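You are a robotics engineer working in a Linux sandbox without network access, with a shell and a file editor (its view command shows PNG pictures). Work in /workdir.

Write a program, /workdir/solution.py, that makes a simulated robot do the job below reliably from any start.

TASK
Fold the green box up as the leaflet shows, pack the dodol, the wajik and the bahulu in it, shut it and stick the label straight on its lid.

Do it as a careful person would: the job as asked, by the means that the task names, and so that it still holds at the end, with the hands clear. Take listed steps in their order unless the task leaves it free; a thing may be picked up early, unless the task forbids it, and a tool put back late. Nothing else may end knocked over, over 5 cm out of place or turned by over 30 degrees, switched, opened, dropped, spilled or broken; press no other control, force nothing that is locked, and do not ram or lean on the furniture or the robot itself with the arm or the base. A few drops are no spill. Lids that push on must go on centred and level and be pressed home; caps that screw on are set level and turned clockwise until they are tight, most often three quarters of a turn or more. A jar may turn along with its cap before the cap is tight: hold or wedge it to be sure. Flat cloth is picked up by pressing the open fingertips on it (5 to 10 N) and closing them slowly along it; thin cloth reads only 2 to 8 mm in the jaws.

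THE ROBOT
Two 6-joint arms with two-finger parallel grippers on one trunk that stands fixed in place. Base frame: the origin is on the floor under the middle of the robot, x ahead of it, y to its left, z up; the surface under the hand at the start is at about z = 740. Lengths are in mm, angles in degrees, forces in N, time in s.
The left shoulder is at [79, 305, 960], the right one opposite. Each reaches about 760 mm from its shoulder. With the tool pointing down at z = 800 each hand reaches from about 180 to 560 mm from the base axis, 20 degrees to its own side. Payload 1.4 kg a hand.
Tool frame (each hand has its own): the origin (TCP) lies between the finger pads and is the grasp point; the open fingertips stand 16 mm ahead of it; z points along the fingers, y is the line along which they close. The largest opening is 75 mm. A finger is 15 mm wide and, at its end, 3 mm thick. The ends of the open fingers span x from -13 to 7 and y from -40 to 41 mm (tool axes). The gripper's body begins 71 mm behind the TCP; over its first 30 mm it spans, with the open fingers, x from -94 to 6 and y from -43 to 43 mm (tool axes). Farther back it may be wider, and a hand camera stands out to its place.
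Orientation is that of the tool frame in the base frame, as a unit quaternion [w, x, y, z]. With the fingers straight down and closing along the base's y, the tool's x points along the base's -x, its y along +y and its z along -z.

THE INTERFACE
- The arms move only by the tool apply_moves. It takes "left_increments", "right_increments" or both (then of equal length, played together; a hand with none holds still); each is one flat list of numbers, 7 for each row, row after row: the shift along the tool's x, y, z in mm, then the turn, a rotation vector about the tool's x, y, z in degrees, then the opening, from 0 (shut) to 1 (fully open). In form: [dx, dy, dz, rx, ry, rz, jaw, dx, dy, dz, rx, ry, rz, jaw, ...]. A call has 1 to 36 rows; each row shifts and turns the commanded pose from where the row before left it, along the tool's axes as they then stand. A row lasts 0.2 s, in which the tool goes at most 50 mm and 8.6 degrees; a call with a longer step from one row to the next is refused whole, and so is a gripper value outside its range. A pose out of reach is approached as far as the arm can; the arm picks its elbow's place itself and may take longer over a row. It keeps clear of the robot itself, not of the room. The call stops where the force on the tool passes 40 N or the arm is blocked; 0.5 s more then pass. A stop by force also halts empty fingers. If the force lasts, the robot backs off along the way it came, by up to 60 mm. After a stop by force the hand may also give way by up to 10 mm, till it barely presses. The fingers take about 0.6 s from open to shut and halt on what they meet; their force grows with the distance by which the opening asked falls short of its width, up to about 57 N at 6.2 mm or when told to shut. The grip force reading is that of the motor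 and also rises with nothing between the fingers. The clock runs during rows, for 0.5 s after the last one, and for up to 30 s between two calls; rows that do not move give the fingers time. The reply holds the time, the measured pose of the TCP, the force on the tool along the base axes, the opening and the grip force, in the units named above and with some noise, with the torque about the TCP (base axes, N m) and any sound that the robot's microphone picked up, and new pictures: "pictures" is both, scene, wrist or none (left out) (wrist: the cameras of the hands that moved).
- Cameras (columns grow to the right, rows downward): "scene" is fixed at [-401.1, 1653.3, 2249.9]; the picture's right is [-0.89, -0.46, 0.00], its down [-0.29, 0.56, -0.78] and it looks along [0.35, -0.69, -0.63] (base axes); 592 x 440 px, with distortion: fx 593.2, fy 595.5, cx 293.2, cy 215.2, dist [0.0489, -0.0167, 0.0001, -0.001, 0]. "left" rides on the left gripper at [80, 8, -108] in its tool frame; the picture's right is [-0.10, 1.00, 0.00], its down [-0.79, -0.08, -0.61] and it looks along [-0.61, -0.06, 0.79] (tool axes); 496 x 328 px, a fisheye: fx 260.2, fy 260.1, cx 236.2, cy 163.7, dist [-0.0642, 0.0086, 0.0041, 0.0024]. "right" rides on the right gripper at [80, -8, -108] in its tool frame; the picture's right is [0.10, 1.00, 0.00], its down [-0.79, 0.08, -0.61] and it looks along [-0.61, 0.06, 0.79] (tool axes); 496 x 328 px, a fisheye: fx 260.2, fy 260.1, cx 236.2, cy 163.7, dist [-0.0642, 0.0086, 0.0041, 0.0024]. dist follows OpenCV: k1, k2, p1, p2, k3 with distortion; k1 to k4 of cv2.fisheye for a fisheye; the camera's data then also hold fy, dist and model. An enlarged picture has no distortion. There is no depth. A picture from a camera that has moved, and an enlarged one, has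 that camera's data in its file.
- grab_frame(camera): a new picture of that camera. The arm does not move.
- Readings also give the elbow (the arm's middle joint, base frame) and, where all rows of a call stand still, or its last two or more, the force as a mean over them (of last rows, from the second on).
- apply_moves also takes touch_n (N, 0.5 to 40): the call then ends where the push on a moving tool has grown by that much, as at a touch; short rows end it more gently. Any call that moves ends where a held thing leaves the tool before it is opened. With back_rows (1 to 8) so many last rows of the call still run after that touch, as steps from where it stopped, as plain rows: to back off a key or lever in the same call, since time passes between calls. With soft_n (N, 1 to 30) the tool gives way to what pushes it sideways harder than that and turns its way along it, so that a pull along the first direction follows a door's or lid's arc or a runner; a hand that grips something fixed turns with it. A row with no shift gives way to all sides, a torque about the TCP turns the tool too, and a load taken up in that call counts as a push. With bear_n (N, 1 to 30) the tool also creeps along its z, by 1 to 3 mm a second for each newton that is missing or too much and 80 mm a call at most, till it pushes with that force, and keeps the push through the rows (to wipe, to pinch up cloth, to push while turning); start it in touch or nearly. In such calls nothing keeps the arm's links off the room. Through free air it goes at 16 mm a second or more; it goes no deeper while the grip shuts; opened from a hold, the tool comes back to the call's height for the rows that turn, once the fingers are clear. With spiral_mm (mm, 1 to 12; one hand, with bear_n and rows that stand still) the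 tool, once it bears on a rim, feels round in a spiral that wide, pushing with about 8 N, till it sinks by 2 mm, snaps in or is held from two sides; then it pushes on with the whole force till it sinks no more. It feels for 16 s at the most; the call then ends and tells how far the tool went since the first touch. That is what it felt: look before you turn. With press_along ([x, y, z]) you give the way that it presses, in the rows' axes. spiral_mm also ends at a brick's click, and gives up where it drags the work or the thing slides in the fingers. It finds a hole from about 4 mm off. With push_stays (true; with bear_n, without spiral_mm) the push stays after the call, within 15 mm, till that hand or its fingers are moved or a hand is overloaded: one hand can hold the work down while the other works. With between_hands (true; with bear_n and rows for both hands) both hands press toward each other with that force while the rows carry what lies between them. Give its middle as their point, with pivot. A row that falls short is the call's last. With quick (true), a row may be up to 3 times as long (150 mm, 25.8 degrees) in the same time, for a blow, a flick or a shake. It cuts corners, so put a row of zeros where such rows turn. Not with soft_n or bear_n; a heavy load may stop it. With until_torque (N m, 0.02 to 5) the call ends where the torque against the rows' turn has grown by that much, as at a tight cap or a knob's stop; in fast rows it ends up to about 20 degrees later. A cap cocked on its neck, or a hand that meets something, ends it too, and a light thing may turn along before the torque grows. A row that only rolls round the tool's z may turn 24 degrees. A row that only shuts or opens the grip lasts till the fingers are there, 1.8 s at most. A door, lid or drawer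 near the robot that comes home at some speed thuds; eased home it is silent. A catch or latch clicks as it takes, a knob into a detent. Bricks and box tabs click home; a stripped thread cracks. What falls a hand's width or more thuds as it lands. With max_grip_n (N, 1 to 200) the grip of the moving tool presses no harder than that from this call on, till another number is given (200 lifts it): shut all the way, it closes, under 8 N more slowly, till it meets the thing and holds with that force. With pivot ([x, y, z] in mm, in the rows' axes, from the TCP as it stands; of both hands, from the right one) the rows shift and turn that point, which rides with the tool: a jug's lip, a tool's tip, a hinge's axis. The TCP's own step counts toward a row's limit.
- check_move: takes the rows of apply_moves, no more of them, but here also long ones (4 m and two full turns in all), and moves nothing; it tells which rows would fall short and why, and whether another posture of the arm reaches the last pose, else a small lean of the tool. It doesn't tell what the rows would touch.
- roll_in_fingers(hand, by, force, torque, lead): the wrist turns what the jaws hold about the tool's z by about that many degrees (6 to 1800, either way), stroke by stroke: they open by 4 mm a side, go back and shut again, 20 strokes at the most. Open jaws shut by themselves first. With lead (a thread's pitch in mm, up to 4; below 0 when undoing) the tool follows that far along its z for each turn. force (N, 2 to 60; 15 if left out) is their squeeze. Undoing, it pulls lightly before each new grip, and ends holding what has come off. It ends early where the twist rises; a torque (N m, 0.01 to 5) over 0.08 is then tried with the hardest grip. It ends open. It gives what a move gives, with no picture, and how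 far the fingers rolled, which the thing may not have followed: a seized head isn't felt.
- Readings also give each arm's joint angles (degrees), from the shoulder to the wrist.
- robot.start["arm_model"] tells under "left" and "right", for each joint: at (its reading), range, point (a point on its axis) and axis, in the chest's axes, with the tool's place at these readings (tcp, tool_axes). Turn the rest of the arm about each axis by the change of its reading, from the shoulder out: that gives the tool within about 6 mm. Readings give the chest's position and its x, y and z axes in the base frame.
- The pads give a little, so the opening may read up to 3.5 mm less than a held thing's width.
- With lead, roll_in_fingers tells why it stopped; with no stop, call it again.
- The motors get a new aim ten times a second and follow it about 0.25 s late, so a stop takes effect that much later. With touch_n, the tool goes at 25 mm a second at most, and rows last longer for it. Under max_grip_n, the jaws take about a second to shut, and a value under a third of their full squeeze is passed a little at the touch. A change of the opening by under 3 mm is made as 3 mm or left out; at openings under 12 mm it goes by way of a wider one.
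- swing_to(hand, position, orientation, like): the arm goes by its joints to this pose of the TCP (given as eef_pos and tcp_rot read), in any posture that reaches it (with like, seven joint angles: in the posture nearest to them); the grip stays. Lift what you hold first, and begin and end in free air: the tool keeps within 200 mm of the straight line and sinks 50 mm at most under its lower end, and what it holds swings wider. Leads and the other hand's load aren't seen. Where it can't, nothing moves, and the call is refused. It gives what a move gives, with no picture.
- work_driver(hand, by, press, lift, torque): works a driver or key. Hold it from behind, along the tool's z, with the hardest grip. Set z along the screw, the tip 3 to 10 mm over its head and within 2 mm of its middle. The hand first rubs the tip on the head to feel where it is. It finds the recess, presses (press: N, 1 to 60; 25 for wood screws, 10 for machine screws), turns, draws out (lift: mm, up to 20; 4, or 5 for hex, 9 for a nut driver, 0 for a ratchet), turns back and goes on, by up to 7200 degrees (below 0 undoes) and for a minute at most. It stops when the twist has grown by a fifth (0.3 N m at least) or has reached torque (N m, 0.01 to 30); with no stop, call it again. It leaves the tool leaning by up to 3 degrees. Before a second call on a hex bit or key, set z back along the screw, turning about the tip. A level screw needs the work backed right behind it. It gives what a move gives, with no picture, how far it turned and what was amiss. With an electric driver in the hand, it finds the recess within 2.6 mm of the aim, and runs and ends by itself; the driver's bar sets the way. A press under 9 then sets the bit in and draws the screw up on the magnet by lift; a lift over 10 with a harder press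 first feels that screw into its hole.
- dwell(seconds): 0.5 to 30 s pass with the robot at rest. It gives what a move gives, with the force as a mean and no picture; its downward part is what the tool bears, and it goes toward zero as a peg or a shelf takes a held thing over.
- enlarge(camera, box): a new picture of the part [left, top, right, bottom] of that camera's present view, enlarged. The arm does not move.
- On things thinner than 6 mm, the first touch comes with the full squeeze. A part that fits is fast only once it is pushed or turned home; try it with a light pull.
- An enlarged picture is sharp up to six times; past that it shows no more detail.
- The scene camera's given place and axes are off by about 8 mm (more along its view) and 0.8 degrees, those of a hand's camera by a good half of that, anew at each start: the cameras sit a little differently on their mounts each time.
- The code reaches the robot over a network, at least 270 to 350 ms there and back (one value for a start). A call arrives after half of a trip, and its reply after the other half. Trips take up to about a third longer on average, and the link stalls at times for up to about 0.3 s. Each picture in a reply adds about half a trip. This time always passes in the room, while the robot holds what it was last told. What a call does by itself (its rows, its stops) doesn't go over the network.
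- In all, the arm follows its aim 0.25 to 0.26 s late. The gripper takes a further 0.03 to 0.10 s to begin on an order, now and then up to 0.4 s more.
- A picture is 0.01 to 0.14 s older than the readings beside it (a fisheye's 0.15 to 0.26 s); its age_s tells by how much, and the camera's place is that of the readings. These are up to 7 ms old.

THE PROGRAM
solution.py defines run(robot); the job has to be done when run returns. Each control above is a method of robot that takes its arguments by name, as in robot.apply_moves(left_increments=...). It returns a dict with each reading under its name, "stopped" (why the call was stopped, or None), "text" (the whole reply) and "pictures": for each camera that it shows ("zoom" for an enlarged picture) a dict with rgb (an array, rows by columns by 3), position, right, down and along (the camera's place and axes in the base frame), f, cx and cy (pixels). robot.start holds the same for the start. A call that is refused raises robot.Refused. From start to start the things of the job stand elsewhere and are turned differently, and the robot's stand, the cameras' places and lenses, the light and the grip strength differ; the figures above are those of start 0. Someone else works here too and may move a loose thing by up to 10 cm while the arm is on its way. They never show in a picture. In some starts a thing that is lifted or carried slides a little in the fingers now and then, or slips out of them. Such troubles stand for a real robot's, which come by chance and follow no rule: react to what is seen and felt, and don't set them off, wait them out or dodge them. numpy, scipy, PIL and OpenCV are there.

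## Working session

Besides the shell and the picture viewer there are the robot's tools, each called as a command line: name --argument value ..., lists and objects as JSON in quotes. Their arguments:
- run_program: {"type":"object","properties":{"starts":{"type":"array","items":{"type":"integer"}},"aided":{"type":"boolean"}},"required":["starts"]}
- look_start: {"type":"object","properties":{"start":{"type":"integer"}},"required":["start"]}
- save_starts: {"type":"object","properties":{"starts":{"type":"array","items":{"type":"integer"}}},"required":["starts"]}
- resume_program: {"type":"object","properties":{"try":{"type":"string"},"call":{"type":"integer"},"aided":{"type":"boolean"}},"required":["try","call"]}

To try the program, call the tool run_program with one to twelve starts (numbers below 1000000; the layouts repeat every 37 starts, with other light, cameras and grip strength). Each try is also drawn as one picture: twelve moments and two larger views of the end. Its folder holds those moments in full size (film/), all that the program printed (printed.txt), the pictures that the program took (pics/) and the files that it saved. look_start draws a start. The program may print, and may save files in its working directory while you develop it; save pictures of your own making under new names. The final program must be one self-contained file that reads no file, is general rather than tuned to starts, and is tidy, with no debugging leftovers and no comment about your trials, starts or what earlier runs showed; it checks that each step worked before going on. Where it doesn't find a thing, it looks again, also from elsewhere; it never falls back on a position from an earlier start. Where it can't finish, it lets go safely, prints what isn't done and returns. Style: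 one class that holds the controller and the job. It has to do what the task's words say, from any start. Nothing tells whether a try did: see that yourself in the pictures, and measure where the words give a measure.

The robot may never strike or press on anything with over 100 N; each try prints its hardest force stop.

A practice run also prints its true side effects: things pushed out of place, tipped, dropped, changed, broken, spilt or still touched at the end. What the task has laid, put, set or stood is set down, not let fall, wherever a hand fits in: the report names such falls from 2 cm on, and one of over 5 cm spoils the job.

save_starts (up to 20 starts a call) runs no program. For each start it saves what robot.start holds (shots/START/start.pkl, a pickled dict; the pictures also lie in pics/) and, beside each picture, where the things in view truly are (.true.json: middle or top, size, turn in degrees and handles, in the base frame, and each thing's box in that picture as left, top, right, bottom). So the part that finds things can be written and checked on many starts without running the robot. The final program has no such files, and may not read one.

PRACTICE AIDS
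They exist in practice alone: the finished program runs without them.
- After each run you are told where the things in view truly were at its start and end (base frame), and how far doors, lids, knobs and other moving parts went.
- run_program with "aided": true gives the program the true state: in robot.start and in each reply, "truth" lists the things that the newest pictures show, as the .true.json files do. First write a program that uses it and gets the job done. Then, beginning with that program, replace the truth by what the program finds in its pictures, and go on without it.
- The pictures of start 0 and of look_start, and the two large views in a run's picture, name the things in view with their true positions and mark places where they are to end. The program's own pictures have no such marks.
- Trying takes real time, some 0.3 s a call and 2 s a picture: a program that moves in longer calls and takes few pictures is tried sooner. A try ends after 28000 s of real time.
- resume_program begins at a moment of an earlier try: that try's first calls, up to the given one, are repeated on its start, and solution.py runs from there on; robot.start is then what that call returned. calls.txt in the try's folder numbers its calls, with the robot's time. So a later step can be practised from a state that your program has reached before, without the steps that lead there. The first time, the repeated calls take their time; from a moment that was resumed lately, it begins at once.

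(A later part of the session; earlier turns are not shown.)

```bash
cd /workdir && cat src/15_room.py src/20_vision.py
```

```text
    # ---------------------------------------------------------------- clearance

    def build_gripper(self):
        """Balls (x, y, z, radius) that fill the shut fingers and the rest of the left hand."""
        finger, rim = [], []
        for depth in (2, 7, 13, 20, 28, 37, 47, 58, 70):
            r = np.interp(depth, (0, 28, 66), (1.5, 3.6, 11.5))
            back = -6.5 - 0.85 * depth + r
            row = np.linspace(back, 6.5 - r, 2 + int((6 - back) / max(2 * r, 11)))
            finger += [(x, r, -depth, r) for x in row]
            rim += [depth in (2, 37, 70) and x in (row[0], row[-1]) for x in row]
        palm = [(x, y, -96, 14) for x in (-80, -56, -32, -8) for y in (-30, -10, 10, 30)]
        rest = [(-44, 0, z, 31) for z in (-136, -161, -186)] + [(x, 5, -142, 7) for x in (0, 20, 40, 60)] + [(86, 8, -135, 16)]
        self.fingers = np.vstack([finger, np.array(finger) * (1, -1, 1, 1)])
        self.hand = np.vstack([self.fingers, palm, rest])
        self.radii = np.r_[self.hand[:, 3], 31, 29, 35, 35, [32] * 5]
        self.rim = np.flatnonzero(rim * 2 + [abs(ball[1]) > 20 for ball in palm] + [True] * (len(rest) + 9))

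    def hand_balls(self, h, goal, jaw):
        """Centres of the balls that fill a hand."""
        opening = np.sign(self.hand[:, 1]) * (np.arange(len(self.hand)) < len(self.fingers))
        return carry(goal, self.hand[:, :3] * (1, SIDE[h], 1)
                     + Y * (opening * SIDE[h] * np.asarray(jaw)[..., None] / 2)[..., None])

    def balls(self, h, q, jaw):
        """Centres of the balls that fill an arm, in its own reckoning."""
        tool, points, axes = self.chain(self.arms[h], q)
        wrist = carry(tool, (-44, 0, -183))
        out = unit(points[..., 4, :] - wrist)
        more = [wrist + out * 45, wrist + out * 68] + [points[..., 3, :] + axes[..., 3, :] * d for d in (12, -12)]
        more += [points[..., 3, :] + (points[..., 2, :] - points[..., 3, :]) * t for t in np.linspace(0.2, 1, 5)]
        return np.concatenate([self.hand_balls(h, tool, jaw), np.stack(more, -2)], -2)

    def true_balls(self, h, q, jaw):
        a = self.arms[h]
        return carry(self.base(a, a.learnt), self.balls(h, q + a.learnt[:6] + a.learnt[18:] * self.torques(a, q), jaw))

    def body(self, h, q, jaw, push=0):
        """An arm's balls as the robot reckons them from its orders, and as they truly are."""
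        return np.stack([self.balls(h, q + push * (SOFTNESS + GIVE), jaw), self.true_balls(h, q, jaw)], -3)

    def stance(self, h):
        a = self.arms[h]
        return self.body(h, a.q, a.jaw, a.push)

    def slabs(self, angles=None, place=np.eye(4)):
        """The panels of the box that stand off the table, as slabs (pose, low corner, high corner)."""
        return {name: (place @ fold, np.r_[panel.outline.min(0), 0], np.r_[panel.outline.max(0), 2 * HALF_CARD])
                for (name, panel), fold in zip(self.panels.items(), self.folded(angles).values())
                if (panel.outline @ fold[2, :2]).max() + fold[2, 3] > 8}

    def box_slabs(self):
        return self.slabs(place=self.box) if self.box_places else {}

    def gap(self, centres, slabs, touch=()):
        """What balls have to spare from slabs. The fingers may come nearer, and may touch some."""
        is_finger = np.arange(centres.shape[-2]) < len(self.fingers)
        spare, gaps = self.radii[:len(is_finger)] + np.where(is_finger, 2, 7), np.full(centres.shape[:-2], 99.0)
        for name, (place, low, high) in slabs.items():
            first = len(self.fingers) if name in touch else 0
            distance = box_distance(carry(inv(place), centres[..., first:, :]), low, high)
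            gaps = np.minimum(gaps, (distance - spare[first:]).min(-1))
        return gaps

    def room(self, body, touch=()):
        """What an arm has to spare from the robot's trunk, the table and the things that stand about."""
        true, count = body[..., 1, :, :], len(self.fingers)
        trunk = (box_distance(body[..., self.rim, :], *PLATE) - self.radii[self.rim]).min(-1) - (25, 8)
        above = true[..., 2] - self.radii - TABLE
        table = np.minimum(above[..., count:].min(-1) - 7, np.where(above[..., :count].min(-1) < -4, -9, 99))
        return np.minimum(np.minimum(trunk.min(-1), table), self.gap(true, self.obstacles, touch))

    def apart(self, one, other):
        """What two arms have to spare from each other."""
        p, q, radii = one[..., self.rim, :], other[..., self.rim, :], self.radii[self.rim]
        square = dot(p, p)[..., None] + dot(q, q)[..., None, :] - 2 * p @ np.swapaxes(q, -1, -2)
        return ((np.sqrt(np.maximum(square, 0)) - radii - radii[:, None]).min((-1, -2)) - (29, 12)).min(-1)

    def between(self, a, start, end, step=38):
        """Rows of joint angles that lead evenly from one posture to another."""
        poses = self.chain(a, np.linspace(start, end, 9))[0]
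        steps = six(inv(poses[:-1]) @ poses[1:])
        count = int(8 * max(norm(steps[:, 3:]).max() / step, norm(steps[:, :3]).max() / 8)) + 1
        return np.linspace(start, end, count + 1)[1:]

    def route(self, h, goal, jaw):
        """Rows of joint angles that take a hand to a pose through free air, or None."""
        a, other = self.arms[h], self.stance(OTHER[h])
        slabs = self.box_slabs()
        end = self.motor_angles(h, goal)[0]

        def room(q):
            body = self.body(h, np.stack([q, q], 1), np.array([jaw, a.jaw]))
            true = body[..., 1, :, :]
            return np.min([self.room(body), self.apart(body, other), self.gap(true, slabs) - a.load,
                           true[..., 2].min(-1) - TABLE - 12 - a.load], (0, 2))

        first, last = room(np.array([a.q, end]))
        lifts = [(0, 0), (0, 50), (50, 0), (50, 50), (50, 120), (120, 50), (120, 120), (200, 200)]
        tries = [[shift(0, 0, up) @ p for p, up in zip((a.goal, goal), ups) if up] for ups in lifts]
        tries += [[a.goal @ shift(0, 0, -back), goal @ shift(0, 0, -back)] for back in (40, 90)]
        for _ in range(60):
            via = shift(self.random.normal(0, 70, 3) + (0, 40 * SIDE[h], 110))
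            tries.append([shift(0, 0, 40) @ a.goal, via @ a.goal, via @ goal, shift(0, 0, 40) @ goal][self.random.integers(2):])
        for vias in tries:
            stops, spare = self.motor_angles(h, np.array([*vias, goal]))
            if spare[:-1].min(initial=9) < 0:
                continue
            path = np.vstack([self.between(a, p, q, 19) for p, q in zip([a.q, *stops], stops)])
            need = np.minimum(first + np.arange(len(path)) * 2, last + np.arange(len(path))[::-1] * 2) - 1.5
            if (room(path) >= np.minimum(need, 12)).all():
                return np.vstack([self.between(a, p, q) for p, q in zip([a.q, *stops], stops)])
        return None

    def travel(self, h, goal, jaw=None):
        a = self.arms[h]
        jaw = a.jaw if jaw is None else jaw
        path = self.route(h, goal, jaw)
        if path is None:
            raise Snag(f"the {h} hand has no free way")
        a.goal, a.jaw, a.effort, a.push, orders = goal, jaw, np.zeros(7), np.zeros(6), []
        for q in path:
            a.q, a.sense = q, np.clip(a.sense + (q - a.q) / 0.25, -1, 1)
            orders.append(self.order(a))
        self.send({h: orders})

    def park(self, h):
        goal = pose(aimed(-Z, (-1, -0.3 * SIDE[h], 0)), (260, 420 * SIDE[h], 930))
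        if norm(self.arms[h].goal[:3, 3] - goal[:3, 3]) > 40:
            self.travel(h, goal)

    def reach(self, h, goal, jaw=None, body=None):
        """Brings a hand to a pose, with the other one out of the way of it and of its work."""
        jaw = self.arms[h].jaw if jaw is None else jaw
        body = self.body(h, self.motor_angles(h, goal)[0], jaw) if body is None else body
        if self.apart(body, self.stance(OTHER[h])).min() < 25 or self.route(h, goal, jaw) is None:
            self.park(OTHER[h])
        self.travel(h, goal, jaw)

    # ---------------------------------------------------------------- the box's shape

    def build_blank(self):
        """The panels, and points along their cut edges and creases."""
        table = dict(MIDDLE_PANELS)
        for h in HANDS:
            for name, (parent, crease, outline) in SIDE_PANELS.items():
                table[f"{h} {name}"] = (f"{h} {parent}" if parent in SIDE_PANELS else parent, -SIDE[h] * X, crease,
                                        (np.array(outline) * (-SIDE[h], 1))[::-SIDE[h]])
        floor = np.array([(-1, -1), (1, -1), (1, 1), (-1, 1)]) * (FLOOR_X, FLOOR_Y)
        self.panels = {"floor": SimpleNamespace(parent=None, outline=floor, line=["floor"])}
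        for name, (parent, way, crease, outline) in table.items():
            self.panels[name] = SimpleNamespace(
                parent=parent, way=way, hinge=way * crease + Z * HALF_CARD, axis=np.cross(way, Z),
                outline=np.array(outline, float), line=self.panels[parent].line + [name])
        names = list(self.panels)
        lines = [("floor", "floor", (np.array(SLOT) * (sx, sy))[::sx * sy]) for sx in (1, -1) for sy in (1, -1)]
        for name, panel in self.panels.items():
            hull = cv2.convexHull(panel.outline.astype(np.float32))[:, 0]
            panel.normals = unit(np.roll(hull, -1, 0) - hull) @ [[0, -1], [1, 0]]
            panel.limits = dot(panel.normals, hull)
            panel.length = norm(panel.outline[0] - panel.outline[-1])
            if panel.parent:
                lines += [(name, name, panel.outline[[-1, 0]]), (panel.parent, name, panel.outline[[0, -1]])]
            if panel.parent and name not in ("back", "lid"):
                lines.append((name, "floor", panel.outline))
        rows = []
        for name, crease, line in lines:
            points, ways = dotted(line, 5.0)
            for point, way in zip(points, ways):
                inside = [p for p in self.panels.values() if p.parent == name and crease == "floor"
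                          and abs(point @ p.way[:2] - p.hinge @ p.way) < 2.5]
                if not inside or name == "floor":
                    rows.append((*point, way[1], -way[0], names.index(name), names.index(crease)))
        rows = np.array(rows)
        self.edges = SimpleNamespace(points=np.c_[rows[:, :2], np.full(len(rows), HALF_CARD)],
                                     normals=np.c_[rows[:, 2:4], np.zeros(len(rows))],
                                     panel=rows[:, 4].astype(int), crease=rows[:, 5].astype(int))
        self.moved_by = np.array([[other in panel.line[1:] for other in names] for panel in self.panels.values()])

    def folded(self, angles=None):
        """Each panel's motion from the flat blank to its place at these crease angles."""
        angles = {**self.angles, **(angles or {})}
        poses = {"floor": np.eye(4)}
        for name, panel in list(self.panels.items())[1:]:
            poses[name] = poses[panel.parent] @ swing(panel.hinge, panel.axis, angles[name])
        return poses

    @property
    def box(self):
        return planar(*self.box_places[-1])

    def hidden(self, eye, points, poses, balls):
        """Which points (box frame) the box itself or an arm hides from the eye."""
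        rays = points - eye
        length = norm(rays)
        out = np.zeros(len(points), bool)
        for panel, place in zip(self.panels.values(), poses):
            start, ways = carry(inv(place), eye), rays @ place[:3, :3]
            t = (HALF_CARD - start[2]) / np.where(abs(ways[:, 2]) < 1e-6, 1e-6, ways[:, 2])
            hits = start[:2] + ways[:, :2] * t[:, None]
            out |= (t > 0) & ((1 - t) * length > 1.5) & (hits @ panel.normals.T < panel.limits + 0.5).all(1)
        centres, radii = balls[0] - eye, balls[1]
        far = norm(centres)
        along = (rays / length[:, None]) @ centres.T
        near = far ** 2 - along ** 2 < (radii + 1.5 + 0.02 * far) ** 2
        return out | (near & (along > 0) & (along < length[:, None] + radii) & (far > 40)).any(1)

    def edge_points(self, eye, angles):
        """The edges of the faces that are turned toward the eye, in the box frame."""
        poses = np.array(list(self.folded(angles).values()))
        e, own = self.edges, poses[self.edges.panel]
        middle = (own[:, :3, :3] @ e.points[..., None])[..., 0] + own[:, :3, 3]
        outward, up = (own[:, :3, :3] @ e.normals[..., None])[..., 0], own[:, :3, 2]
        facing = dot(unit(eye - middle), up)
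        fold = np.array([{**self.angles, **angles}[name] for name in self.panels])[e.crease]
        side = np.sign(facing)
        mitre = np.clip(-side * np.tan(np.radians(fold) / 2), -2, 0.6)
        points = middle + HALF_CARD * (up * side[:, None] + outward * mitre[:, None])
        usable = (abs(facing) > 0.15) & ((e.crease == 0) | (fold > 25))
        return points, outward, up, usable, poses

    # ---------------------------------------------------------------- seeing the box

    def shoot(self, h):
        """A picture of a hand's camera, with what the fitting needs."""
        self.reply = {**self.reply, **self.robot.grab_frame(camera=h)}
        return self.prepare(h, self.reply["pictures"][h])

    def prepare(self, h, camera):
        rgb = cv2.GaussianBlur(camera["rgb"].astype(np.float32), (0, 0), 0.6)
        return SimpleNamespace(hand=h, camera=camera, rgb=rgb, green=rgb[..., 1] - rgb[..., 0], light=rgb.mean(2),
                               q=self.joints(h), arms={k: (self.joints(k), self.width(k)) for k in HANDS})

    def eye(self, view, learnt=None):
        """The true pose of the camera that took a view."""
        a = self.arms[view.hand]
        learnt = a.learnt if learnt is None else learnt
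        return self.true_pose(a, view.q, learnt) @ a.mount @ motion(learnt[12:18])

    def arm_balls(self, view, frame):
        return carry(frame, np.vstack([self.true_balls(h, *view.arms[h]) for h in HANDS])), np.tile(self.radii, 2)

    def find_edges(self, view, eye, angles, reach):
        """Looks across each visible edge of the model for the edge in the picture."""
        points, outward, up, usable, poses = self.edge_points(eye[:3, 3], angles)
        local = inv(eye)
        pixels = project(view.camera, carry(local, points))
        height, width = view.light.shape
        usable &= (abs(pixels - (width / 2, height / 2)) < (width / 2 - 4, height / 2 - 4)).all(1)
        usable &= unit(carry(local, points))[:, 2] > 0.55
        index = np.flatnonzero(usable)
        index = index[~self.hidden(eye[:3, 3], points[index], poses, self.arm_balls(view, eye @ inv(self.eye(view))))]
        points, outward, pixels = points[index], outward[index], pixels[index]
        across = unit(project(view.camera, carry(local, points + np.cross(up[index], outward))) - pixels)[:, ::-1] * (1, -1)
        across *= np.sign(dot(project(view.camera, carry(local, points + outward)) - pixels, across))[:, None]
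        offsets = np.arange(-reach - 3.5, reach + 3.6, 0.5)
        line = pixels[:, None] + across[:, None] * offsets[:, None]
< truncated lines 259-314 >
...- 0.7 * (~hit).sum(), edges=e, hit=hit,
            seen={name: hit[(self.edges.panel[e.index] == k) & (self.edges.crease[e.index] == 0)] for k, name in enumerate(names)},
            normal=normal[:6, :6] - normal[:6, 6:] @ creases @ normal[6:, :6],
            pull=pull[:6] - normal[:6, 6:] @ creases @ (pull[6:] - prior[9:] * x[9:]))

    # ---------------------------------------------------------------- learning the arms

    def fit_mount(self, view):
        """Finds how the camera sits on the open hand, from the fingers' outline."""
        h = view.hand
        a = self.arms[h]
        points, ways = (np.vstack(v) * (1, SIDE[h], 1) for v in zip(*(dotted(np.array(line, float), 2.5)
                                                                     for line in GRIPPER_OUTLINE)))
        image = view.rgb[..., 1]
        dark = np.median(image[-38:-13, 170:330])
        x, prior = np.zeros(6), ARM_SPREAD[12:18] ** -2.0

        def pixels(x, ahead=0.0):
            return project(view.camera, carry(inv(a.mount @ motion(x)), points + ways * ahead))

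        for reach in (24, 18, 12, 8, 4, 2, 2):
            here = pixels(x)
            across = unit(pixels(x, 0.2) - here)[:, ::-1] * (SIDE[h], -SIDE[h])
            offsets = np.arange(-reach - 4, reach + 4.1, 0.5)
            line = sample(image, here[:, None] + across[:, None] * offsets[:, None])
            off, strength = peak((line[:, 8:-4] - line[:, 4:-8]) * (line[:, :-12] < dark * 1.6)
                                 * (line[:, 12:] > 1.35 * line[:, :-12]), offsets[6:-6], reach)
            jacobian = np.stack([dot(pixels(x + d * 0.01) - here, across) * 100 for d in np.eye(6)], -1)
            change = np.zeros(6)
            for scale in (reach, reach / 2, reach / 4, reach / 4):
                weight = (strength > 12) / (1 + ((off - jacobian @ change) / scale) ** 2) ** 2 / max(1, reach / 2) ** 2
                normal = jacobian.T @ (jacobian * weight[:, None]) + np.diag(prior)
                change = np.linalg.solve(normal, jacobian.T @ (weight * off) - prior * x)
            x = x + change
        if (weight > 0.5).mean() < 0.55:
            return False
        a.mean[12:18] = a.learnt[12:18] = x
        a.weight[12:18, 12:18] = np.linalg.inv(np.linalg.inv(normal) + np.diag([0.05] * 3 + [0.3] * 3) ** 2)
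        return True

    def look_errors(self, looks):
        """How far the model is off at some looks of one hand, its slopes, and the unknowns that these belong to."""
        h, size = looks[0].hand, len(ARM_MEAN)
        many = SimpleNamespace(hand=h, **{k: np.array([getattr(look, k) for look in looks])
                                          for k in ("q", "eye", "place")})
        places = np.array(self.box_places)[many.place]

        def error(d):
            return six(inv(planar(*(places + d[size:]).T) @ many.eye) @ self.eye(many, self.arms[h].learnt + d[:size]))

        off = error(np.zeros(size + 3))
        slopes = np.stack([(error(d * 0.01) - off) * 100 for d in np.eye(size + 3)], -1)
        return off, slopes, [np.r_[np.arange(size) + HANDS.index(h) * size, 2 * size + 3 * k + np.arange(3)]
                             for k in many.place]

    def remember(self, view, fit):
        """Keeps what a fit tells about the camera's pose over the box, and learns from it."""
        soften = np.linalg.inv(np.eye(6) + fit.normal * LOOK_NOISE ** 2)
        look = SimpleNamespace(hand=view.hand, q=view.q, eye=fit.eye, place=len(self.box_places) - 1,
                               normal=soften @ fit.normal, pull=soften @ fit.pull)
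        if self.looks and not self.touched:
            off, slope, index = (v[0] for v in self.look_errors([look]))
            noise = np.linalg.inv(look.normal + 1e-4 * np.eye(6))
            off = off - noise @ look.pull
            self.touched = off @ np.linalg.solve(slope @ self.doubt[np.ix_(index, index)] @ slope.T + noise, off) > 60
        if self.touched:
            place = self.eye(view) @ inv(fit.eye)
            self.box_places.append(np.r_[place[:2, 3], heading(place)])
            look.place, self.touched = look.place + 1, False
        self.looks.append(look)
        self.adjust()

    def adjust(self, rounds=2):
        """Finds the arms' errors and the box's places that agree best with all the looks."""
        size = len(ARM_MEAN)
        for _ in range(rounds):
            normal = np.diag(np.r_[np.zeros(2 * size), np.full(3 * len(self.box_places), 1e-3)])
            pull = np.zeros(len(normal))
            for i, (h, a) in enumerate(self.arms.items()):
                own = np.arange(size) + i * size
                normal[np.ix_(own, own)] += a.weight
                pull[own] -= a.weight @ (a.learnt - a.mean)
                looks = [look for look in self.looks if look.hand == h]
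                for look, off, slope, index in zip(looks, *self.look_errors(looks)) if looks else ():
                    force = look.pull - look.normal @ off
                    look.misfit = force @ np.linalg.solve(look.normal + 1e-3 * np.eye(6), force)
                    trust = 1 / (1 + look.misfit / 40) if len(looks) > 4 else 1
                    normal[np.ix_(index, index)] += trust * slope.T @ look.normal @ slope
                    pull[index] += trust * slope.T @ force
            change = np.linalg.solve(normal, pull)
            for i, a in enumerate(self.arms.values()):
                a.learnt = a.learnt + change[i * size:(i + 1) * size]
            self.box_places = list(self.box_places + change[2 * size:].reshape(-1, 3))
        self.doubt = np.linalg.inv(normal)
        for a in self.arms.values():
            a.goal = self.true_pose(a, a.q, a.learnt)

    def look(self, h, view=None, guesses=({},)):
        """Looks at the box and updates its place and its creases. Returns the fit if the box was seen."""
        view, fits = view or self.shoot(h), []
        known = sum(look.hand == h for look in self.looks) > 4
        fine, wide = (6, 4, 3, 2, 2), (20, 16, 12, 8, 5, 3, 2, 2)

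        def starts():
            if known:
                yield self.box, (3, 1, 0.5, 2), fine if len(guesses) == 1 else wide[2:]
            if self.box_places:
                yield self.box, (15, 4, 0.7, 3) if known else (20, 5, 4, 20), wide
            if not any(fit.share > 0.6 for fit in fits):
                for place in self.spot_box(view):
                    yield place, (20, 6, 0.7, 3) if known else (25, 6, 4, 20), wide

        for place, spread, reaches in starts():
            fits += [self.fit_box(view, inv(place) @ self.eye(view), guess, spread, reaches) for guess in guesses]
            if self.box_places and max(fit.share for fit in fits) > 0.7:
                break
        fit = max(fits, key=lambda fit: fit.score, default=None)
        if fit is None or fit.hits < 50 or fit.share < 0.55:
            return None
        for name, doubt in fit.doubt.items():
            self.angles[name], self.unsure[name] = fit.angles[name], min(self.unsure[name], max(1.5 * doubt, 1.0))
        self.remember(view, fit)
        return fit

    def vantages(self, h, target, far=(190, 290), count=500):
        """Free poses in which a hand's camera looks down on a point, and how far the arm has to go for each."""
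        a = self.arms[h]
        turns = (spin(self.random.uniform(-32, 32, (count, 3)) * (1, 1, 0), 1.0)
                 @ spin(Z, self.random.uniform(-180, 180, count)) @ spin(Y, 180))
        goals = placed(turns, target, carry(a.mount, unit((0, -0.27, 1)) * self.random.uniform(*far, (count, 1))))
        q, spare = self.motor_angles(h, goals)
        goals, q = goals[spare > 5], q[spare > 5]
        body = self.body(h, q, OPEN)
        good = np.minimum(self.room(body), self.gap(body[:, 1], self.box_slabs())) > 14
        good &= goals[:, 2, 3] > TABLE + 45
        return goals[good], norm((q[good] - a.q) * (2, 2, 1.5, 1, 1, 0.7))

    def insight(self, h, goal, names):
        """How well a hand's camera would see, from a pose, the worst of some creases and the box as a whole."""
        eye = inv(self.box) @ goal @ self.arms[h].mount
        points, outward, up, usable, poses = self.edge_points(eye[:3, 3], {})
        local = carry(inv(eye), points)
        usable &= (abs(project(self.robot.start["pictures"][h], local) - (248, 150)) < (230, 140)).all(1) & (local[:, 2] > 0)
        hand = self.hand_balls(h, inv(self.box) @ goal, OPEN), self.radii[:len(self.hand)]
        usable[usable] = ~self.hidden(eye[:3, 3], points[usable], poses, hand)
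        rays = points - eye[:3, 3]
        across = unit(np.cross(np.cross(up, outward), rays)) / norm(rays)[:, None]
        seen = [usable.sum() / 130]
        for name in names:
            k, panel = list(self.panels).index(name), self.panels[name]
            moves = np.cross(poses[k, :3, :3] @ panel.axis, points - carry(poses[k], panel.hinge))
            seen.append(norm(dot(moves, across) * usable * self.moved_by[self.edges.panel, k]) / 0.6)
        return min(*seen, 1.2)

    def inspect(self, h, after, disturbed=()):
        """Finds out how the creases stand that a step should have brought to these angles."""
        before = {name: self.angles[name] for name in after}
        guesses = [{name: before[name] + (after[name] - before[name]) * t for name in after} for t in (1, 0, 0.55, 1.25)]
        self.angles.update(after)
        self.unsure.update({name: max(self.unsure[name], 2.5) for name in self.unsure if abs(self.angles[name]) > 8})
        self.unsure.update({**dict.fromkeys(disturbed, 7.0), **dict.fromkeys(after, 12.0)})
        names = [name for name in after if "top" not in name]
        middle = np.mean([carry(self.folded()[name], [*self.panels[name].outline.mean(0), 0]) for name in ["floor", *names]], 0)
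        for attempt in range(6):
            hand = h if attempt % 3 < 2 else OTHER[h]
            if attempt or self.insight(hand, self.arms[hand].goal, names) < 0.7:
                goals, far = self.vantages(hand, carry(self.box, middle))
                near = np.argsort(far + (far < 35 * bool(attempt)) * 500)[:30]
                if not len(near):
                    continue
                best = max(near, key=lambda k: self.insight(hand, goals[k], names) - far[k] / 400 + self.random.uniform(0, 0.1))
                self.reach(hand, goals[best], OPEN)
            fit = self.look(hand, guesses=guesses if after else ({},))
            if fit and all(fit.doubt[name] < 4 + 5 * ("inner" in name) and fit.seen[name].sum() >= 0.4 * len(fit.seen[name]) for name in names):
                return True
            self.unsure.update(dict.fromkeys(after, 12.0))
        return False

    def calibrate(self, h, count):
        """Looks at the flat blank from postures that differ widely."""
        a, n = self.arms[h], 3000
        tips = np.c_[self.random.uniform(220, 470, n), self.box[1, 3] + self.random.uniform(-240, 240, n),
                     TABLE + self.random.uniform(95, 190, n)]
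        goals = pose(spin(np.c_[self.random.uniform(-42, 42, (n, 2)), np.zeros(n)], 1.0)
                     @ spin(Z, self.random.uniform(-180, 180, n)) @ spin(Y, 180.0), tips)
        q, spare = self.motor_angles(h, goals)
        goals, q = goals[spare > 8], q[spare > 8]
        local = carry(inv(goals @ a.mount) @ self.box, self.edges.points[::6])
        pixels = project(self.robot.start["pictures"][h], local)
        good = (((pixels > 10) & (pixels < (485, 230))).all(-1) & (local[..., 2] > 0)).mean(-1) > 0.55
        body = self.body(h, q[good], OPEN)
        good[good] = np.minimum(self.room(body), self.apart(body, self.stance(OTHER[h]))) > 25
        goals, q = goals[good], q[good] * (2, 2, 1.5, 1, 1, 0.5)
        chosen = [norm(q - q.mean(0)).argmax()]
        while len(chosen) < min(count, len(q)):
            chosen.append(norm(q[:, None] - q[chosen]).min(1).argmax())
        while chosen:
            nearest = min(chosen, key=lambda k: norm(q[k] - a.q * (2, 2, 1.5, 1, 1, 0.5)))
            chosen.remove(nearest)
            if self.route(h, goals[nearest], OPEN) is not None:
                self.travel(h, goals[nearest], OPEN)
                self.look(h)

    def top_view(self, view, cell=6.0, height=0.0):
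        """The view laid onto the table: colours, where they count, and the cells' places."""
        grid = np.stack(np.meshgrid(np.arange(-120, 1000, cell), np.arange(-720, 720, cell), [TABLE + height],
                                    indexing="ij"), -1)[:, :, 0]
        local = carry(inv(self.eye(view)), grid)
        pixels = project(view.camera, local).astype(np.float32)
        rgb = cv2.remap(view.rgb, pixels[..., 0], pixels[..., 1], cv2.INTER_LINEAR)
        seen = cv2.remap(self.free_pixels(view), pixels[..., 0], pixels[..., 1], cv2.INTER_NEAREST) > 0
        return rgb, seen & (unit(local)[..., 2] > 0.55), grid

    def free_pixels(self, view):
        """The part of a view that no arm covers."""
        free = np.ones(view.light.shape, np.uint8)
        centres, radii = self.arm_balls(view, inv(self.eye(view)))
        for centre, radius, pixel in zip(centres, radii, project(view.camera, centres)):
            if norm(centre) > 40 and centre[2] > 0:
                size = view.camera["f"] * np.arcsin(min(0.99, (radius + 3) / norm(centre))) + 3
                cv2.circle(free, tuple(pixel.astype(int)), int(size), 0, -1)
        return free

    def spot_box(self, view):
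        """Poses at which the box, as it is folded, covers the green of a view."""
        red, green, blue = np.moveaxis(view.rgb, -1, 0)
        evidence = np.where((green > 1.25 * red + 4) & (green > 1.08 * blue + 3), 1.0, -1.0) * self.free_pixels(view)
        grid = np.stack(choices(np.arange(-225, 230, 25.0), np.arange(-105, 280, 25.0), [HALF_CARD]), -1)
        points = np.vstack([carry(fold, grid[(grid[:, :2] @ panel.normals.T < panel.limits).all(1)])
                            for panel, fold in zip(self.panels.values(), self.folded().values())])
        known = len(self.looks) > 8
        middle, spread = (self.box_places[-1], np.array([130, 130, 35])) if known else ((380, 0, 0), np.array([250, 330, 180]))
        places = middle + spread * self.random.uniform(-1, 1, (3000 if known else 9000, 3))
        for size in (24, 16, 10, 6, 4):
            local = carry(inv(self.eye(view)) @ planar(*places.T), points)
            pixels = project(view.camera, local).astype(np.float32)
            scores = (cv2.remap(evidence, pixels[..., 0], pixels[..., 1], cv2.INTER_NEAREST) * (local[..., 2] > 0)).sum(1)
            best = []
            while len(best) < 4 and scores.max() > 15:
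                best.append(places[scores.argmax()])
                scores[norm(wrap((places - best[-1]) * (0.25, 0.25, 1))) < 18] = 0
            if not best:
                return []
            places = np.vstack([best, np.repeat(best, 250, 0) + self.random.normal(0, size, (250 * len(best), 3)) * (1, 1, 0.4)])
        return [planar(*place) for place in best]
```

```bash
cd /workdir && cat src/30_plan.py; cat ex/dev.py ex/x2.py src/99_run.py
```

```text
    # ---------------------------------------------------------------- choosing how to do a step

    def step(self, title, run, costs, touch=(), held=False, **phases):
        """A step in the box frame. Its waypoints hold one pose for each of its variants."""
        last = dict(force=np.zeros(3), at=np.zeros(3), angles={})
        for way in sum(phases.values(), []):
            way.update({k: v for k, v in last.items() if way.get(k) is None})
            last = {k: way[k] for k in ("goal", "jaw", "force", "at", "angles")}
        ways = sum(phases.values(), [])
        ways = ways[:1] + [b for a, b in zip(ways, ways[1:]) if b["goal"] is not a["goal"] or b["jaw"] != a["jaw"]]
        s = SimpleNamespace(title=title, run=run, phases=phases, touch=touch, held=held, holders=None, variety=2 + 4 * held, disturbs=(),
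                            goals=np.stack([way["goal"] for way in ways], 1),
                            slabs=[self.slabs(way["angles"]) for way in ways],
                            jaws=np.tile([float(way["jaw"]) for way in ways], (len(costs), 1)),
                            forces=np.array([way["force"] for way in ways], float),
                            at=np.stack([np.broadcast_to(way["at"], (len(costs), 3)) for way in ways], 1))
        s.gaps = {h: np.min([self.gap(self.hand_balls(h, s.goals[:, k], s.jaws[:, k]), slabs, touch)
                             for k, slabs in enumerate(s.slabs)], 0) for h in HANDS}
        s.costs = {h: costs - np.minimum(s.gaps[h], 8) for h in HANDS}
        return s

    def holders(self, step):
        """The ways in which fingertips, shut or spread, can press the box to the table while a step is done."""
        if step.holders is None:
            spots = [(x, y, 2 * HALF_CARD) for x in (-135, -115, -80, -45, -15, 15, 45, 80, 115, 135) for y in (-40, -18, 18, 40)]
            spots += [(-SIDE[h] * 95, y, WALL + 2 * HALF_CARD) for h in HANDS for y in (-14, 6)
                      if self.flap_angle(h + " inner") > 165 and h + " outer" not in step.touch]
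            grips = [(0, tilt, jaw) for tilt in (0, 14, -14, 27, -27) for jaw in (45, 70)] + [(0, 0, 0)]
            grips += [(tilt * sin(way), tilt * cos(way), 0) for tilt in (14, 28) for way in range(0, 360, 45)]
            spot, roll, grip = choices(range(len(spots)), range(0, 360, 30), range(len(grips)))
            places, tilts, jaws = np.array(spots)[spot], np.array(grips)[grip] * (1, 1, 0), np.array(grips)[grip, 2]
            at = np.c_[-6.3 * np.sign(tilts[:, 1].round()), 2.7 * np.sign(tilts[:, 0].round()), 0 * jaws]
            goals, on_top = placed(spin(Z, roll) @ spin(Y, 180) @ spin(tilts, -1.0), places, at), places[:, 2] > WALL
            span = abs(goals[:, :2, 1]) * jaws[:, None] / 2
            left, right = (86 if any(h + " outer" in slabs for slabs in step.slabs) else 155 for h in HANDS)
            good = np.where(on_top, span[:, 0] < 1, ((places[:, :2] - span > (-left, -47)) & (places[:, :2] + span < (right, 47))).all(1))
            gaps = np.where(good, 99.0, 0)
            slabs = {(name, slab[0].round().tobytes()): slab for s in step.slabs[::2] for name, slab in s.items()}
            for key in list(slabs)[::-1]:
                k = np.flatnonzero(gaps > 2)
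                balls = self.hand_balls("left", shift(Z * 12 * on_top[k, None]) @ goals[k], jaws[k])
                gaps[k] = np.minimum(gaps[k], self.gap(balls, {key: slabs[key]}))
            good = gaps > 2
            costs = norm(tilts) / 5 * (1 + 2 * on_top) + 4 * on_top + abs(places[:, 1]) / 14 - np.minimum(gaps, 8)
            step.holders = SimpleNamespace(
                variety=8, touch=(), goals=np.stack([shift(0, 0, 35) @ goals, goals], 1)[good],
                slabs=[step.slabs[0], slabs], jaws=np.c_[jaws, jaws][good], forces=np.array([0 * Z, (4 - HOLD) * Z]),
                at=np.stack([at, at], 1)[good], gaps=dict.fromkeys(HANDS, gaps[good]), costs=dict.fromkeys(HANDS, costs[good]))
        return step.holders

    def variants(self, step, h, place, margin, count, bias=None):
        """Some of the variants of a step that a hand can do with the box at a place, the best first."""
        index = np.flatnonzero(step.gaps[h] > 0)
        for keys in ([0], [len(step.forces) // 2, -1], slice(None)):
            if not len(index):
                return []
            q, spare = self.motor_angles(h, place @ step.goals[index][:, keys])
            good = (spare.min(1) > 2 + margin / 2) & (abs(np.diff(q, axis=1)).max((1, 2), initial=0) < 200)
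            index, q, spare = index[good], q[good], spare[good].min(1)
        costs = step.costs[h][index] - np.minimum(spare, 10)
        ranks = costs + self.random.uniform(0, step.variety, len(costs))
        if bias is not None:
            ranks += bias[index]
        order, found = np.argsort(ranks), []
        for part in np.split(order, range(count, len(order), count))[:4]:
            if len(found) >= count / 2 or not len(part):
                break
            push = self.torques(self.arms[h], q[part], step.forces @ place[:3, :3].T, step.at[index[part]])
            body = self.body(h, q[part], step.jaws[index[part]], push)
            room = self.room(body, step.touch).min(1)
            arm = carry(inv(place), body[:, :, 1, len(self.hand):])
            for k, slabs in enumerate(step.slabs):
                for frame, low, high in slabs.values():
                    room = np.minimum(room, box_distance(carry(inv(frame), arm[:, k]), low, high).min(1) - 42)
            found += [SimpleNamespace(step=step, hand=h, index=index[v], body=body[i], holder=None,
                                      cost=costs[v] - min(room[i], 15)) for i, v in enumerate(part) if room[i] > margin]
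        return sorted(found, key=lambda job: job.cost)

    def arrange(self, step, place, margin=0):
        """The best way to do a step with the box at a place, or None."""
        jobs = []
        for h in HANDS:
            found = self.variants(step, h, place, margin, 12)[:12]
            if found and step.held:
                spots = self.holders(step).goals[:, 1]
                twists = np.array([abs(np.cross(step.goals[job.index, :, :3, 3] - spots[:, None, :3, 3], step.forces)[..., 2]).max(1)
                                   for job in found])
                twists = np.maximum(twists - 8 * step.holders.jaws[:, 0], 0) / 45 + twists / 200
                middle = np.mean([job.body[:, 1, len(self.fingers):len(self.hand)] for job in found], (0, 1, 2))
                away = np.minimum(norm(carry(place @ spots, (-30, 0, -130)) - middle), 260)
                holders = [holder for bias in (twists.min(0) - away / 8, -away / 4)
                           for holder in self.variants(step.holders, OTHER[h], place, margin, 24, bias)[:24]]
                if not holders:
                    continue
                bodies = np.array([holder.body[1] for holder in holders])[:, None]
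                for job, twist in zip(found, twists):
                    gaps = self.apart(job.body[::3], bodies).min(1)
                    costs = (np.array([holder.cost + twist[holder.index] for holder in holders])
                             - np.minimum(gaps, 15) + 199 * (gaps < margin))
                    job.holder, job.cost = holders[costs.argmin()], job.cost + costs.min()
                found = [job for job in found if self.apart(job.body[:, None], job.holder.body).min() > margin]
            jobs += found
        return min(jobs, key=lambda job: job.cost, default=None)

    def prospects(self, step, places):
        """For many places of the box, the reach that the arms have to spare for a step at best."""
        best = np.full(len(places), -99.0)
        for h in HANDS:
            index = self.random.permutation(np.flatnonzero(step.gaps[h] > 0))[:30]
            k, v = choices(range(len(places)), index)
            spare, count = np.full(len(k), 99.0), len(step.forces)
            for key in (count * 2 // 3, 0, count // 2, count - 1):
                if len(k):
                    goals = places[k] @ step.goals[v, key]
                    trunk = box_distance(carry(goals, self.hand[-8:, :3]), *PLATE).min(-1) - 45
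                    spare = np.min([spare, self.motor_angles(h, goals)[1], trunk], 0)
                    k, v, spare = k[spare > 4], v[spare > 4], spare[spare > 4]
            np.maximum.at(best, k, spare)
        return best

    # ---------------------------------------------------------------- doing a step

    def begin(self, job):
        """Brings the hands to a step, with a last look at the box from where it is done."""
        h, holder, planned = job.hand, job.holder, self.box
        self.reach(h, planned @ job.step.goals[job.index, 0], job.step.jaws[job.index, 0], job.body)
        view = self.shoot(h)
        fit = self.look(h, view=view)
        job.place = self.eye(view) @ inv(fit.eye) if fit else self.box
        if norm(carry(job.place, self.edges.points) - carry(planned, self.edges.points)).max() > 25:
            raise Snag("the box is not where it was")
        if holder:
            above, goal = self.box @ holder.step.goals[holder.index]
            self.travel(holder.hand, above, holder.step.jaws[holder.index, 0])
            self.move({holder.hand: [shift(0, 0, 7) @ goal, to(goal, force=-3 * Z, at=holder.step.at[holder.index, 1], rows=2),
                                     to(force=-15 * Z, rows=2)]}, 15)
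            job.hold = np.clip(15 + HOLD - self.reply[holder.hand + "_wrist_force"][2], 10, HOLD)
        self.touched, job.slip = True, np.eye(4)

    def play(self, job, phase, scale=1.0, **options):
        """Does one phase of a step. The holder pushes back, and a pinching hand keeps the box from turning about it."""
        ways = [dict(way, goal=job.place @ way["goal"][job.index] @ job.slip, force=job.place[:3, :3] @ way["force"] * scale,
                     at=np.broadcast_to(way["at"], (len(way["goal"]), 3))[job.index]) for way in job.step.phases[phase]]
        plans = {job.hand: ways}
        if job.holder:
            spot = self.arms[job.holder.hand].goal[:3, 3]
            for way in ways if "pinch" in job.step.phases else ():
                way["twist"] = 0.75 * np.cross(spot - way["goal"][:3, 3], way["force"])[2]
            plans[job.holder.hand] = [to(force=-job.hold * Z - row[1][:3] * (0.4, 0.4, 0)) for row in self.expand(job.hand, ways, 14)]
        self.move(plans, 14, **options)

    def bend(self, job):
        """Plays the phases that bend creases, learning how stiff these are and holding where told, and lets go."""
        scale = 1.0
        for phase, seconds in job.step.holds.items():
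            self.play(job, phase, scale)
            scale, before = np.clip(scale * (1 + 0.8 * self.lack(job.hand)), 0.7, 1.5), scale
            if seconds:
                effort = self.arms[job.hand].effort * scale / before
                self.move({job.hand: to(force=effort[:3], twist=effort[6], rows=2)})
                self.wait(seconds)
        self.play(job, "leave", scale)
        self.end(job)

    def end(self, job):
        if job.holder:
            h = job.holder.hand
            self.move({h: [to(force=0 * Z, rows=2), shift(0, 0, 40) @ self.arms[h].goal]})

    def recover(self, snag):
        """Lets go after a step that went wrong and draws both hands back."""
        print("trying again:", snag)
        for h in HANDS:
            a = self.arms[h]
            self.move({h: to(force=0 * Z, jaw=max(self.width(h), 30), rows=3)}, max_grip_n=200)
            self.resync(h)
            if a.goal[2, 3] < TABLE + 130:
                ways = [a.goal @ shift(0, 0, -50), shift(0, 0, 45) @ a.goal @ shift(0, 0, -30), shift(0, 0, 60) @ a.goal]
                spare = self.motor_angles(h, np.array(ways))[1]
                if spare.max() > 0:
                    self.move({h: ways[np.argmax(spare > 0)]}, 12)
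        self.touched = True

    # ---------------------------------------------------------------- moving the box

    def box_room(self, places):
        """What the box has to spare from each thing about it and from the table's edge, at these places."""
        poses = np.array(list(self.folded().values()))[self.edges.panel]
        points = (poses[:, :3, :3] @ self.edges.points[..., None])[..., 0] + poses[:, :3, 3]
        points = points[np.unique((points / 24).round(), axis=0, return_index=True)[1]]
        points = points[norm(np.maximum(abs(points[:, :2] - (0, 40)) - (70, 60), 0)) > 0].astype(np.float32)
        gaps = [box_distance(carry((inv(frame) @ places).astype(np.float32), points), *np.float32([low, high])).min(-1) - 12
                for frame, low, high in (*self.obstacles.values(), (np.eye(4), *PLATE))]
        floor = carry(places, np.c_[self.panels["floor"].outline, np.zeros(4)])
        weight = carry(places, points.mean(0))[..., 0]
        return np.stack([*gaps, floor[..., 0].min(-1) - self.table_edge + 25, weight - self.table_edge - 60], -1)

    def slide_map(self):
        """A grid of places for the box, how far it has to slide to each, and each one's predecessor on the way."""
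        middle = np.array([0, 50 * cos(min(self.angles["back"], 90)), 0])
        x, y, yaw = *carry(self.box, middle)[:2], heading(self.box)
        axes = (x + 20 * np.arange(-((x - 200) // 20), 1 + max(540 - x, 0) // 20),
                y + 20 * np.arange(-(max(y + 180, 0) // 20), 1 + max(180 - y, 0) // 20), yaw + 8.0 * np.arange(-16, 17))
        grid = np.stack(choices(*axes), -1)
        places, start = planar(*grid.T) @ shift(-middle), norm(grid - (x, y, yaw)).argmin()
        room = np.vstack([self.box_room(part) for part in np.array_split(places, 12)])
        free = np.flatnonzero((room >= np.minimum(room[start] - 2, 0)).all(1))
        room = room[free].min(1)
        i, j = cKDTree(grid[free] / (20, 20, 8)).query_pairs(1.8, output_type="ndarray").T
        lengths = norm((grid[free[i]] - grid[free[j]]) * (1, 1, 2)) * (1 + np.clip(12 - room[i], 0, 30) / 12)
        far, before = dijkstra(coo_matrix((lengths, (i, j)), (len(free),) * 2), False, np.searchsorted(free, start), True)
        return places[free], far + 3 * np.clip(15 - room, 0, 30), before

    def slide_job(self, grips, way):
        """The best of some grips with which a hand can take the box along a way, or along most of it."""
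        jobs = []
        for job in grips:
            h, grip = job.hand, job.step.goals[job.index, -2]
            q, spare = self.motor_angles(h, np.stack([way, shift(0, 0, 55) @ way]) @ grip)
            body = self.body(h, q[0], 40)
            jumps = abs(np.diff(q[0], axis=0, prepend=q[0, :1])).max(1)
            count = np.cumprod((spare.min(0) > 3) & (jumps < 100) & (self.room(body) > 0)).sum()
            if count > 1:
                jobs.append(SimpleNamespace(**{**vars(job), "body": np.concatenate([job.body, body[:count]]), "way": way[:count]}))
                if count == len(way):
                    break
        return max(jobs, key=lambda job: len(job.way), default=None)

    def shift_for(self, steps):
        """A job that slides the box to where some of these steps can be done, or toward such a place."""
        grips = sorted((job for step in self.handles() for h in HANDS for job in self.variants(step, h, self.box, 0, 30)),
                       key=lambda job: job.cost)
        if not grips:
            return None
        places, far, before = self.slide_map()
        some = np.flatnonzero(np.isfinite(far) & (before >= 0))
        some = some[np.argsort(self.random.exponential(1, len(some)) * (far[some] + 100) ** 2)[:260]]
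        if not len(some):
            return None
        spare = np.array([self.prospects(step, places[some]) for step in steps])
        aims = np.array([next(iter(step.after)) for step in steps])
        worth = sum(np.where(spare[aims == aim].max(0) > 4, 120 + 4 * np.minimum(spare[aims == aim].max(0), 20), 0) for aim in set(aims))
        jobs, tries = [], 0
        for k in np.argsort(far[some] - worth):
            hopeful = [step for step, margin in zip(steps, spare[:, k]) if margin > 4]
            tries += len(hopeful)
            if any(self.arrange(step, places[some[k]], 5) for step in hopeful):
                path = [some[k]]
                while before[path[0]] >= 0:
                    path.insert(0, before[path[0]])
                job = self.slide_job(grips, places[path])
                if job and len(job.way) == len(path):
                    return job
                jobs += [(len(path) - 1.3 * len(job.way), job)] if job else []
            if len(jobs) > 5 or tries > 150:
                break
        return min(jobs, key=lambda pair: pair[0])[1] if jobs else None

    def slide(self, job):
        self.begin(job)
        self.pinch(job)
        grip = job.step.phases["pinch"][-1]["goal"][job.index] @ job.slip
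        self.move({job.hand: [to(place @ grip, force=-1.5 * Z) for place in job.way[1:]] + [to(rows=2)]}, 16)
        job.place = job.way[-1]
        self.box_places.append(np.r_[job.place[:2, 3], heading(job.place)])
        self.adjust()
        self.play(job, "leave")

import os, pickle, re, time, traceback
np.set_printoptions(precision=1, suppress=True, linewidth=220)
START = int(re.findall(r'start(\d+)', os.getcwd() + 'start0')[0])
OUT = open('out.txt', 'w', buffering=1)
def short(k): return ''.join(w[0] for w in k.split()) if ' ' in k else k
def say(*a): __import__('builtins').print(*a, file=OUT)
class Spy:
    def __init__(s, robot):
        s.r, s.start, s.n, s.truth, s.Refused = robot, robot.start, 0, {}, robot.Refused
        s.note(robot.start)
    def note(s, r):
        s.fresh = {t['name']: t for t in r.get('truth', [])}; s.truth.update(s.fresh)
        for k, v in r.items():
            if ('sound' in k or 'heard' in k or 'micro' in k): say('   SOUND', k, v)
        if r.get('stopped'): say('   STOPPED', r['stopped'])
        return r
    def __getattr__(s, k):
        f = getattr(s.r, k)
        def g(**kw): s.n += 1; return s.note(f(**kw))
        return g
class Dev(Packer):
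    def __init__(s, robot):
        s.views = []; super().__init__(Spy(robot))
    def now(s, n): return s.robot.truth.get('green box ' + {'front': 'front wall', 'back': 'back wall', 'tuck': 'tuck flap'}.get(n, n.replace('inner', 'inner wall').replace('outer', 'outer wall').replace('top', 'wall top').replace('wing', 'lid wing')), {}).get('now', 0.0)
    def cheat(s):
        for n in list(s.panels)[1:]: s.angles[n] = s.now(n)
    def state(s, tag, *hs):
        o = f"[{s.robot.n}] {tag} t={s.reply['t']}"
        B = s.box
        for h in hs:
            M = s.where(h); o += f" | {h[0]} tip{carry(inv(B), M[:3, 3])} err{(M[:3, 3] - s.arms[h].goal[:3, 3]) @ B[:3, :3]} F{s.reply[h + '_wrist_force'] @ B[:3, :3]} w{s.width(h)}"
        tr = s.robot.fresh.values()
        say(o, *[f"B{t['centre'][0]:.0f},{t['centre'][1]:.0f},{t['centre'][2]:.0f},{t['yaw']:.0f},{t['tilt']}" for t in tr if t['name'] == 'green box'],
            *[''.join(w[0] for w in t['name'].split()[2:]) + '=%.1f' % t['now'] for t in sorted(tr, key=lambda t: t['name']) if 'now' in t and abs(t['now']) > .5])
    def look(s, h, view=None, guesses=({},)):
        view = view or s.shoot(h); t = time.time(); n = len(s.box_places)
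        a0, u0, b0 = dict(s.angles), dict(s.unsure), s.box_places[-1:]; f = super().look(h, view, guesses)
        s.views.append(dict(h=h, n=s.robot.n, reply={k: v for k, v in s.reply.items() if k not in ('pictures', 'text')}, camera=view.camera, q=view.q, truth=dict(s.robot.truth), angles=a0, unsure=u0, guesses=guesses, learnt={k: s.arms[k].learnt for k in HANDS}, box=b0, arms=view.arms, fit=f and dict(eye=f.eye, normal=f.normal, pull=f.pull), place=len(s.box_places) - 1))
        say(f"  look {h} [{s.robot.n}]", 'NONE' if f is None else f"hits {f.hits} {f.share:.2f} misfit {s.looks[-1].misfit:.0f} place {s.box_places[-1]} {'NEW' * (len(s.box_places) > n)} " + ' '.join(f'{short(k)}={v:.0f}({s.now(k):.0f})~{f.doubt[k]:.1f}' for k, v in f.angles.items() if abs(v - s.now(k)) > 3 or k in guesses[0]), f'{time.time() - t:.1f}s')
        return f
    def dump(s):
        pickle.dump(dict(views=s.views, start={k: v for k, v in s.robot.start.items()}, learnt={h: s.arms[h].learnt for h in HANDS}), open('log.pkl', 'wb'))
def run(robot):
    p = Dev(robot)
    try: experiment(p)
    except Exception: say(traceback.format_exc())
    p.dump()
def _begin(s, job):
    g = job.step.goals[job.index, 0]
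    say(f"=== {job.step.title} by {job.hand} t={s.reply['t']} cost {job.cost:.0f} along {g[:3, 2] * 10} box {s.box_places[-1]}", 'to %s' % np.r_[job.way[-1, :2, 3], heading(job.way[-1])] if hasattr(job, 'way') else ''); Packer.begin(s, job)
def _play(s, job, phase, scale=1.0, **o):
    Packer.play(s, job, phase, scale, **o); s.state(f'{phase} x{scale:.2f}', job.hand, *([job.holder.hand] if job.holder else []))
Dev.begin, Dev.play = _begin, _play
def _recover(s, e): say('SNAG', e); Packer.recover(s, e)
Dev.recover = _recover
def print(*a): pass

def truth_obstacles(p):
    T = p.robot.truth; off = np.eye(4)
    t = T.get('green box')
    if t: off = p.box @ inv(planar(*t['centre'][:2], t['yaw'])); off = shift(p.box[0, 3] - t['centre'][0], p.box[1, 3] - t['centre'][1], 0)
    for k in ('dodol', 'wajik', 'bahulu'):
        if k in T: p.obstacles[k] = (off @ planar(*T[k]['centre'][:2], T[k]['yaw']), np.array([-23, -42.5, 0]), np.array([23, 42.5, 18]))
    if 'label' in T:
        L = off @ planar(*T['label']['centre'][:2], T['label']['yaw'])
        p.obstacles['feeder'] = (L, np.array([-60, -18, 0]), np.array([60, 104, 76]))
        p.obstacles['label'] = (L, np.array([-30, -40, 70]), np.array([30, 40, 78]))
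    p.obstacles['leaflet'] = (planar(720, 0, 0) @ swing(np.zeros(3), Y, 25.), np.array([0, -150, 0]), np.array([60, 150, 220]))
    p.table_edge = 120
def start_up(p):
    views = {h: p.prepare(h, p.robot.start['pictures'][h]) for h in HANDS}
    for h in HANDS:
        a = p.arms[h]
        if 'err' in vars(p.robot.r): a.mean[12:18] = a.learnt[12:18] = p.robot.r.err[h][12:18] + p.random.normal(0, 1, 6) * np.repeat((.08, .5), 3); a.weight[12:18, 12:18] = np.diag(np.repeat((.1, .6), 3) ** -2.)
        else: say(p.fit_mount(views[h]))
        p.look(h, view=views[h])
    truth_obstacles(p)
    for h in HANDS: p.park(OTHER[h]); p.calibrate(h, 9); say(p.arms[h].learnt)
    truth_obstacles(p)
def checkpoint(p, k):
    if 'err' in vars(p.robot.r):
        v, p.views = p.views, []; log = p.robot.r.__dict__.pop('log', None)
        pickle.dump((p.__dict__ | dict(robot=None), p.robot.r, p.robot.n), open(f'ck{k}.pkl', 'wb')); p.views = v; p.robot.r.log = log
def experiment(p, first=0):
    if not first: start_up(p)
    snags = 0
    for k in range(int(first), int(first) + STEPS):
        checkpoint(p, k) if first != .1 or k else 0; t = time.time(); steps = p.folding_steps()
        if not steps: say('TRAY DONE'); break
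        say(f'steps {k} {time.time() - t:.1f}s', [s.title for r, s in steps][:6])
        try: p.advance(steps)
        except Snag as e: p.recover(e); p.inspect('left', {}); snags += 1
        if snags > 2 or sum(p.failures.values()) > 5 or abs(p.now('back') - p.angles['back']) > 30 or p.reply['t'] > LIMIT: break
LIMIT, STEPS = 1200, 52


def run(robot):
    Packer(robot).work()
```

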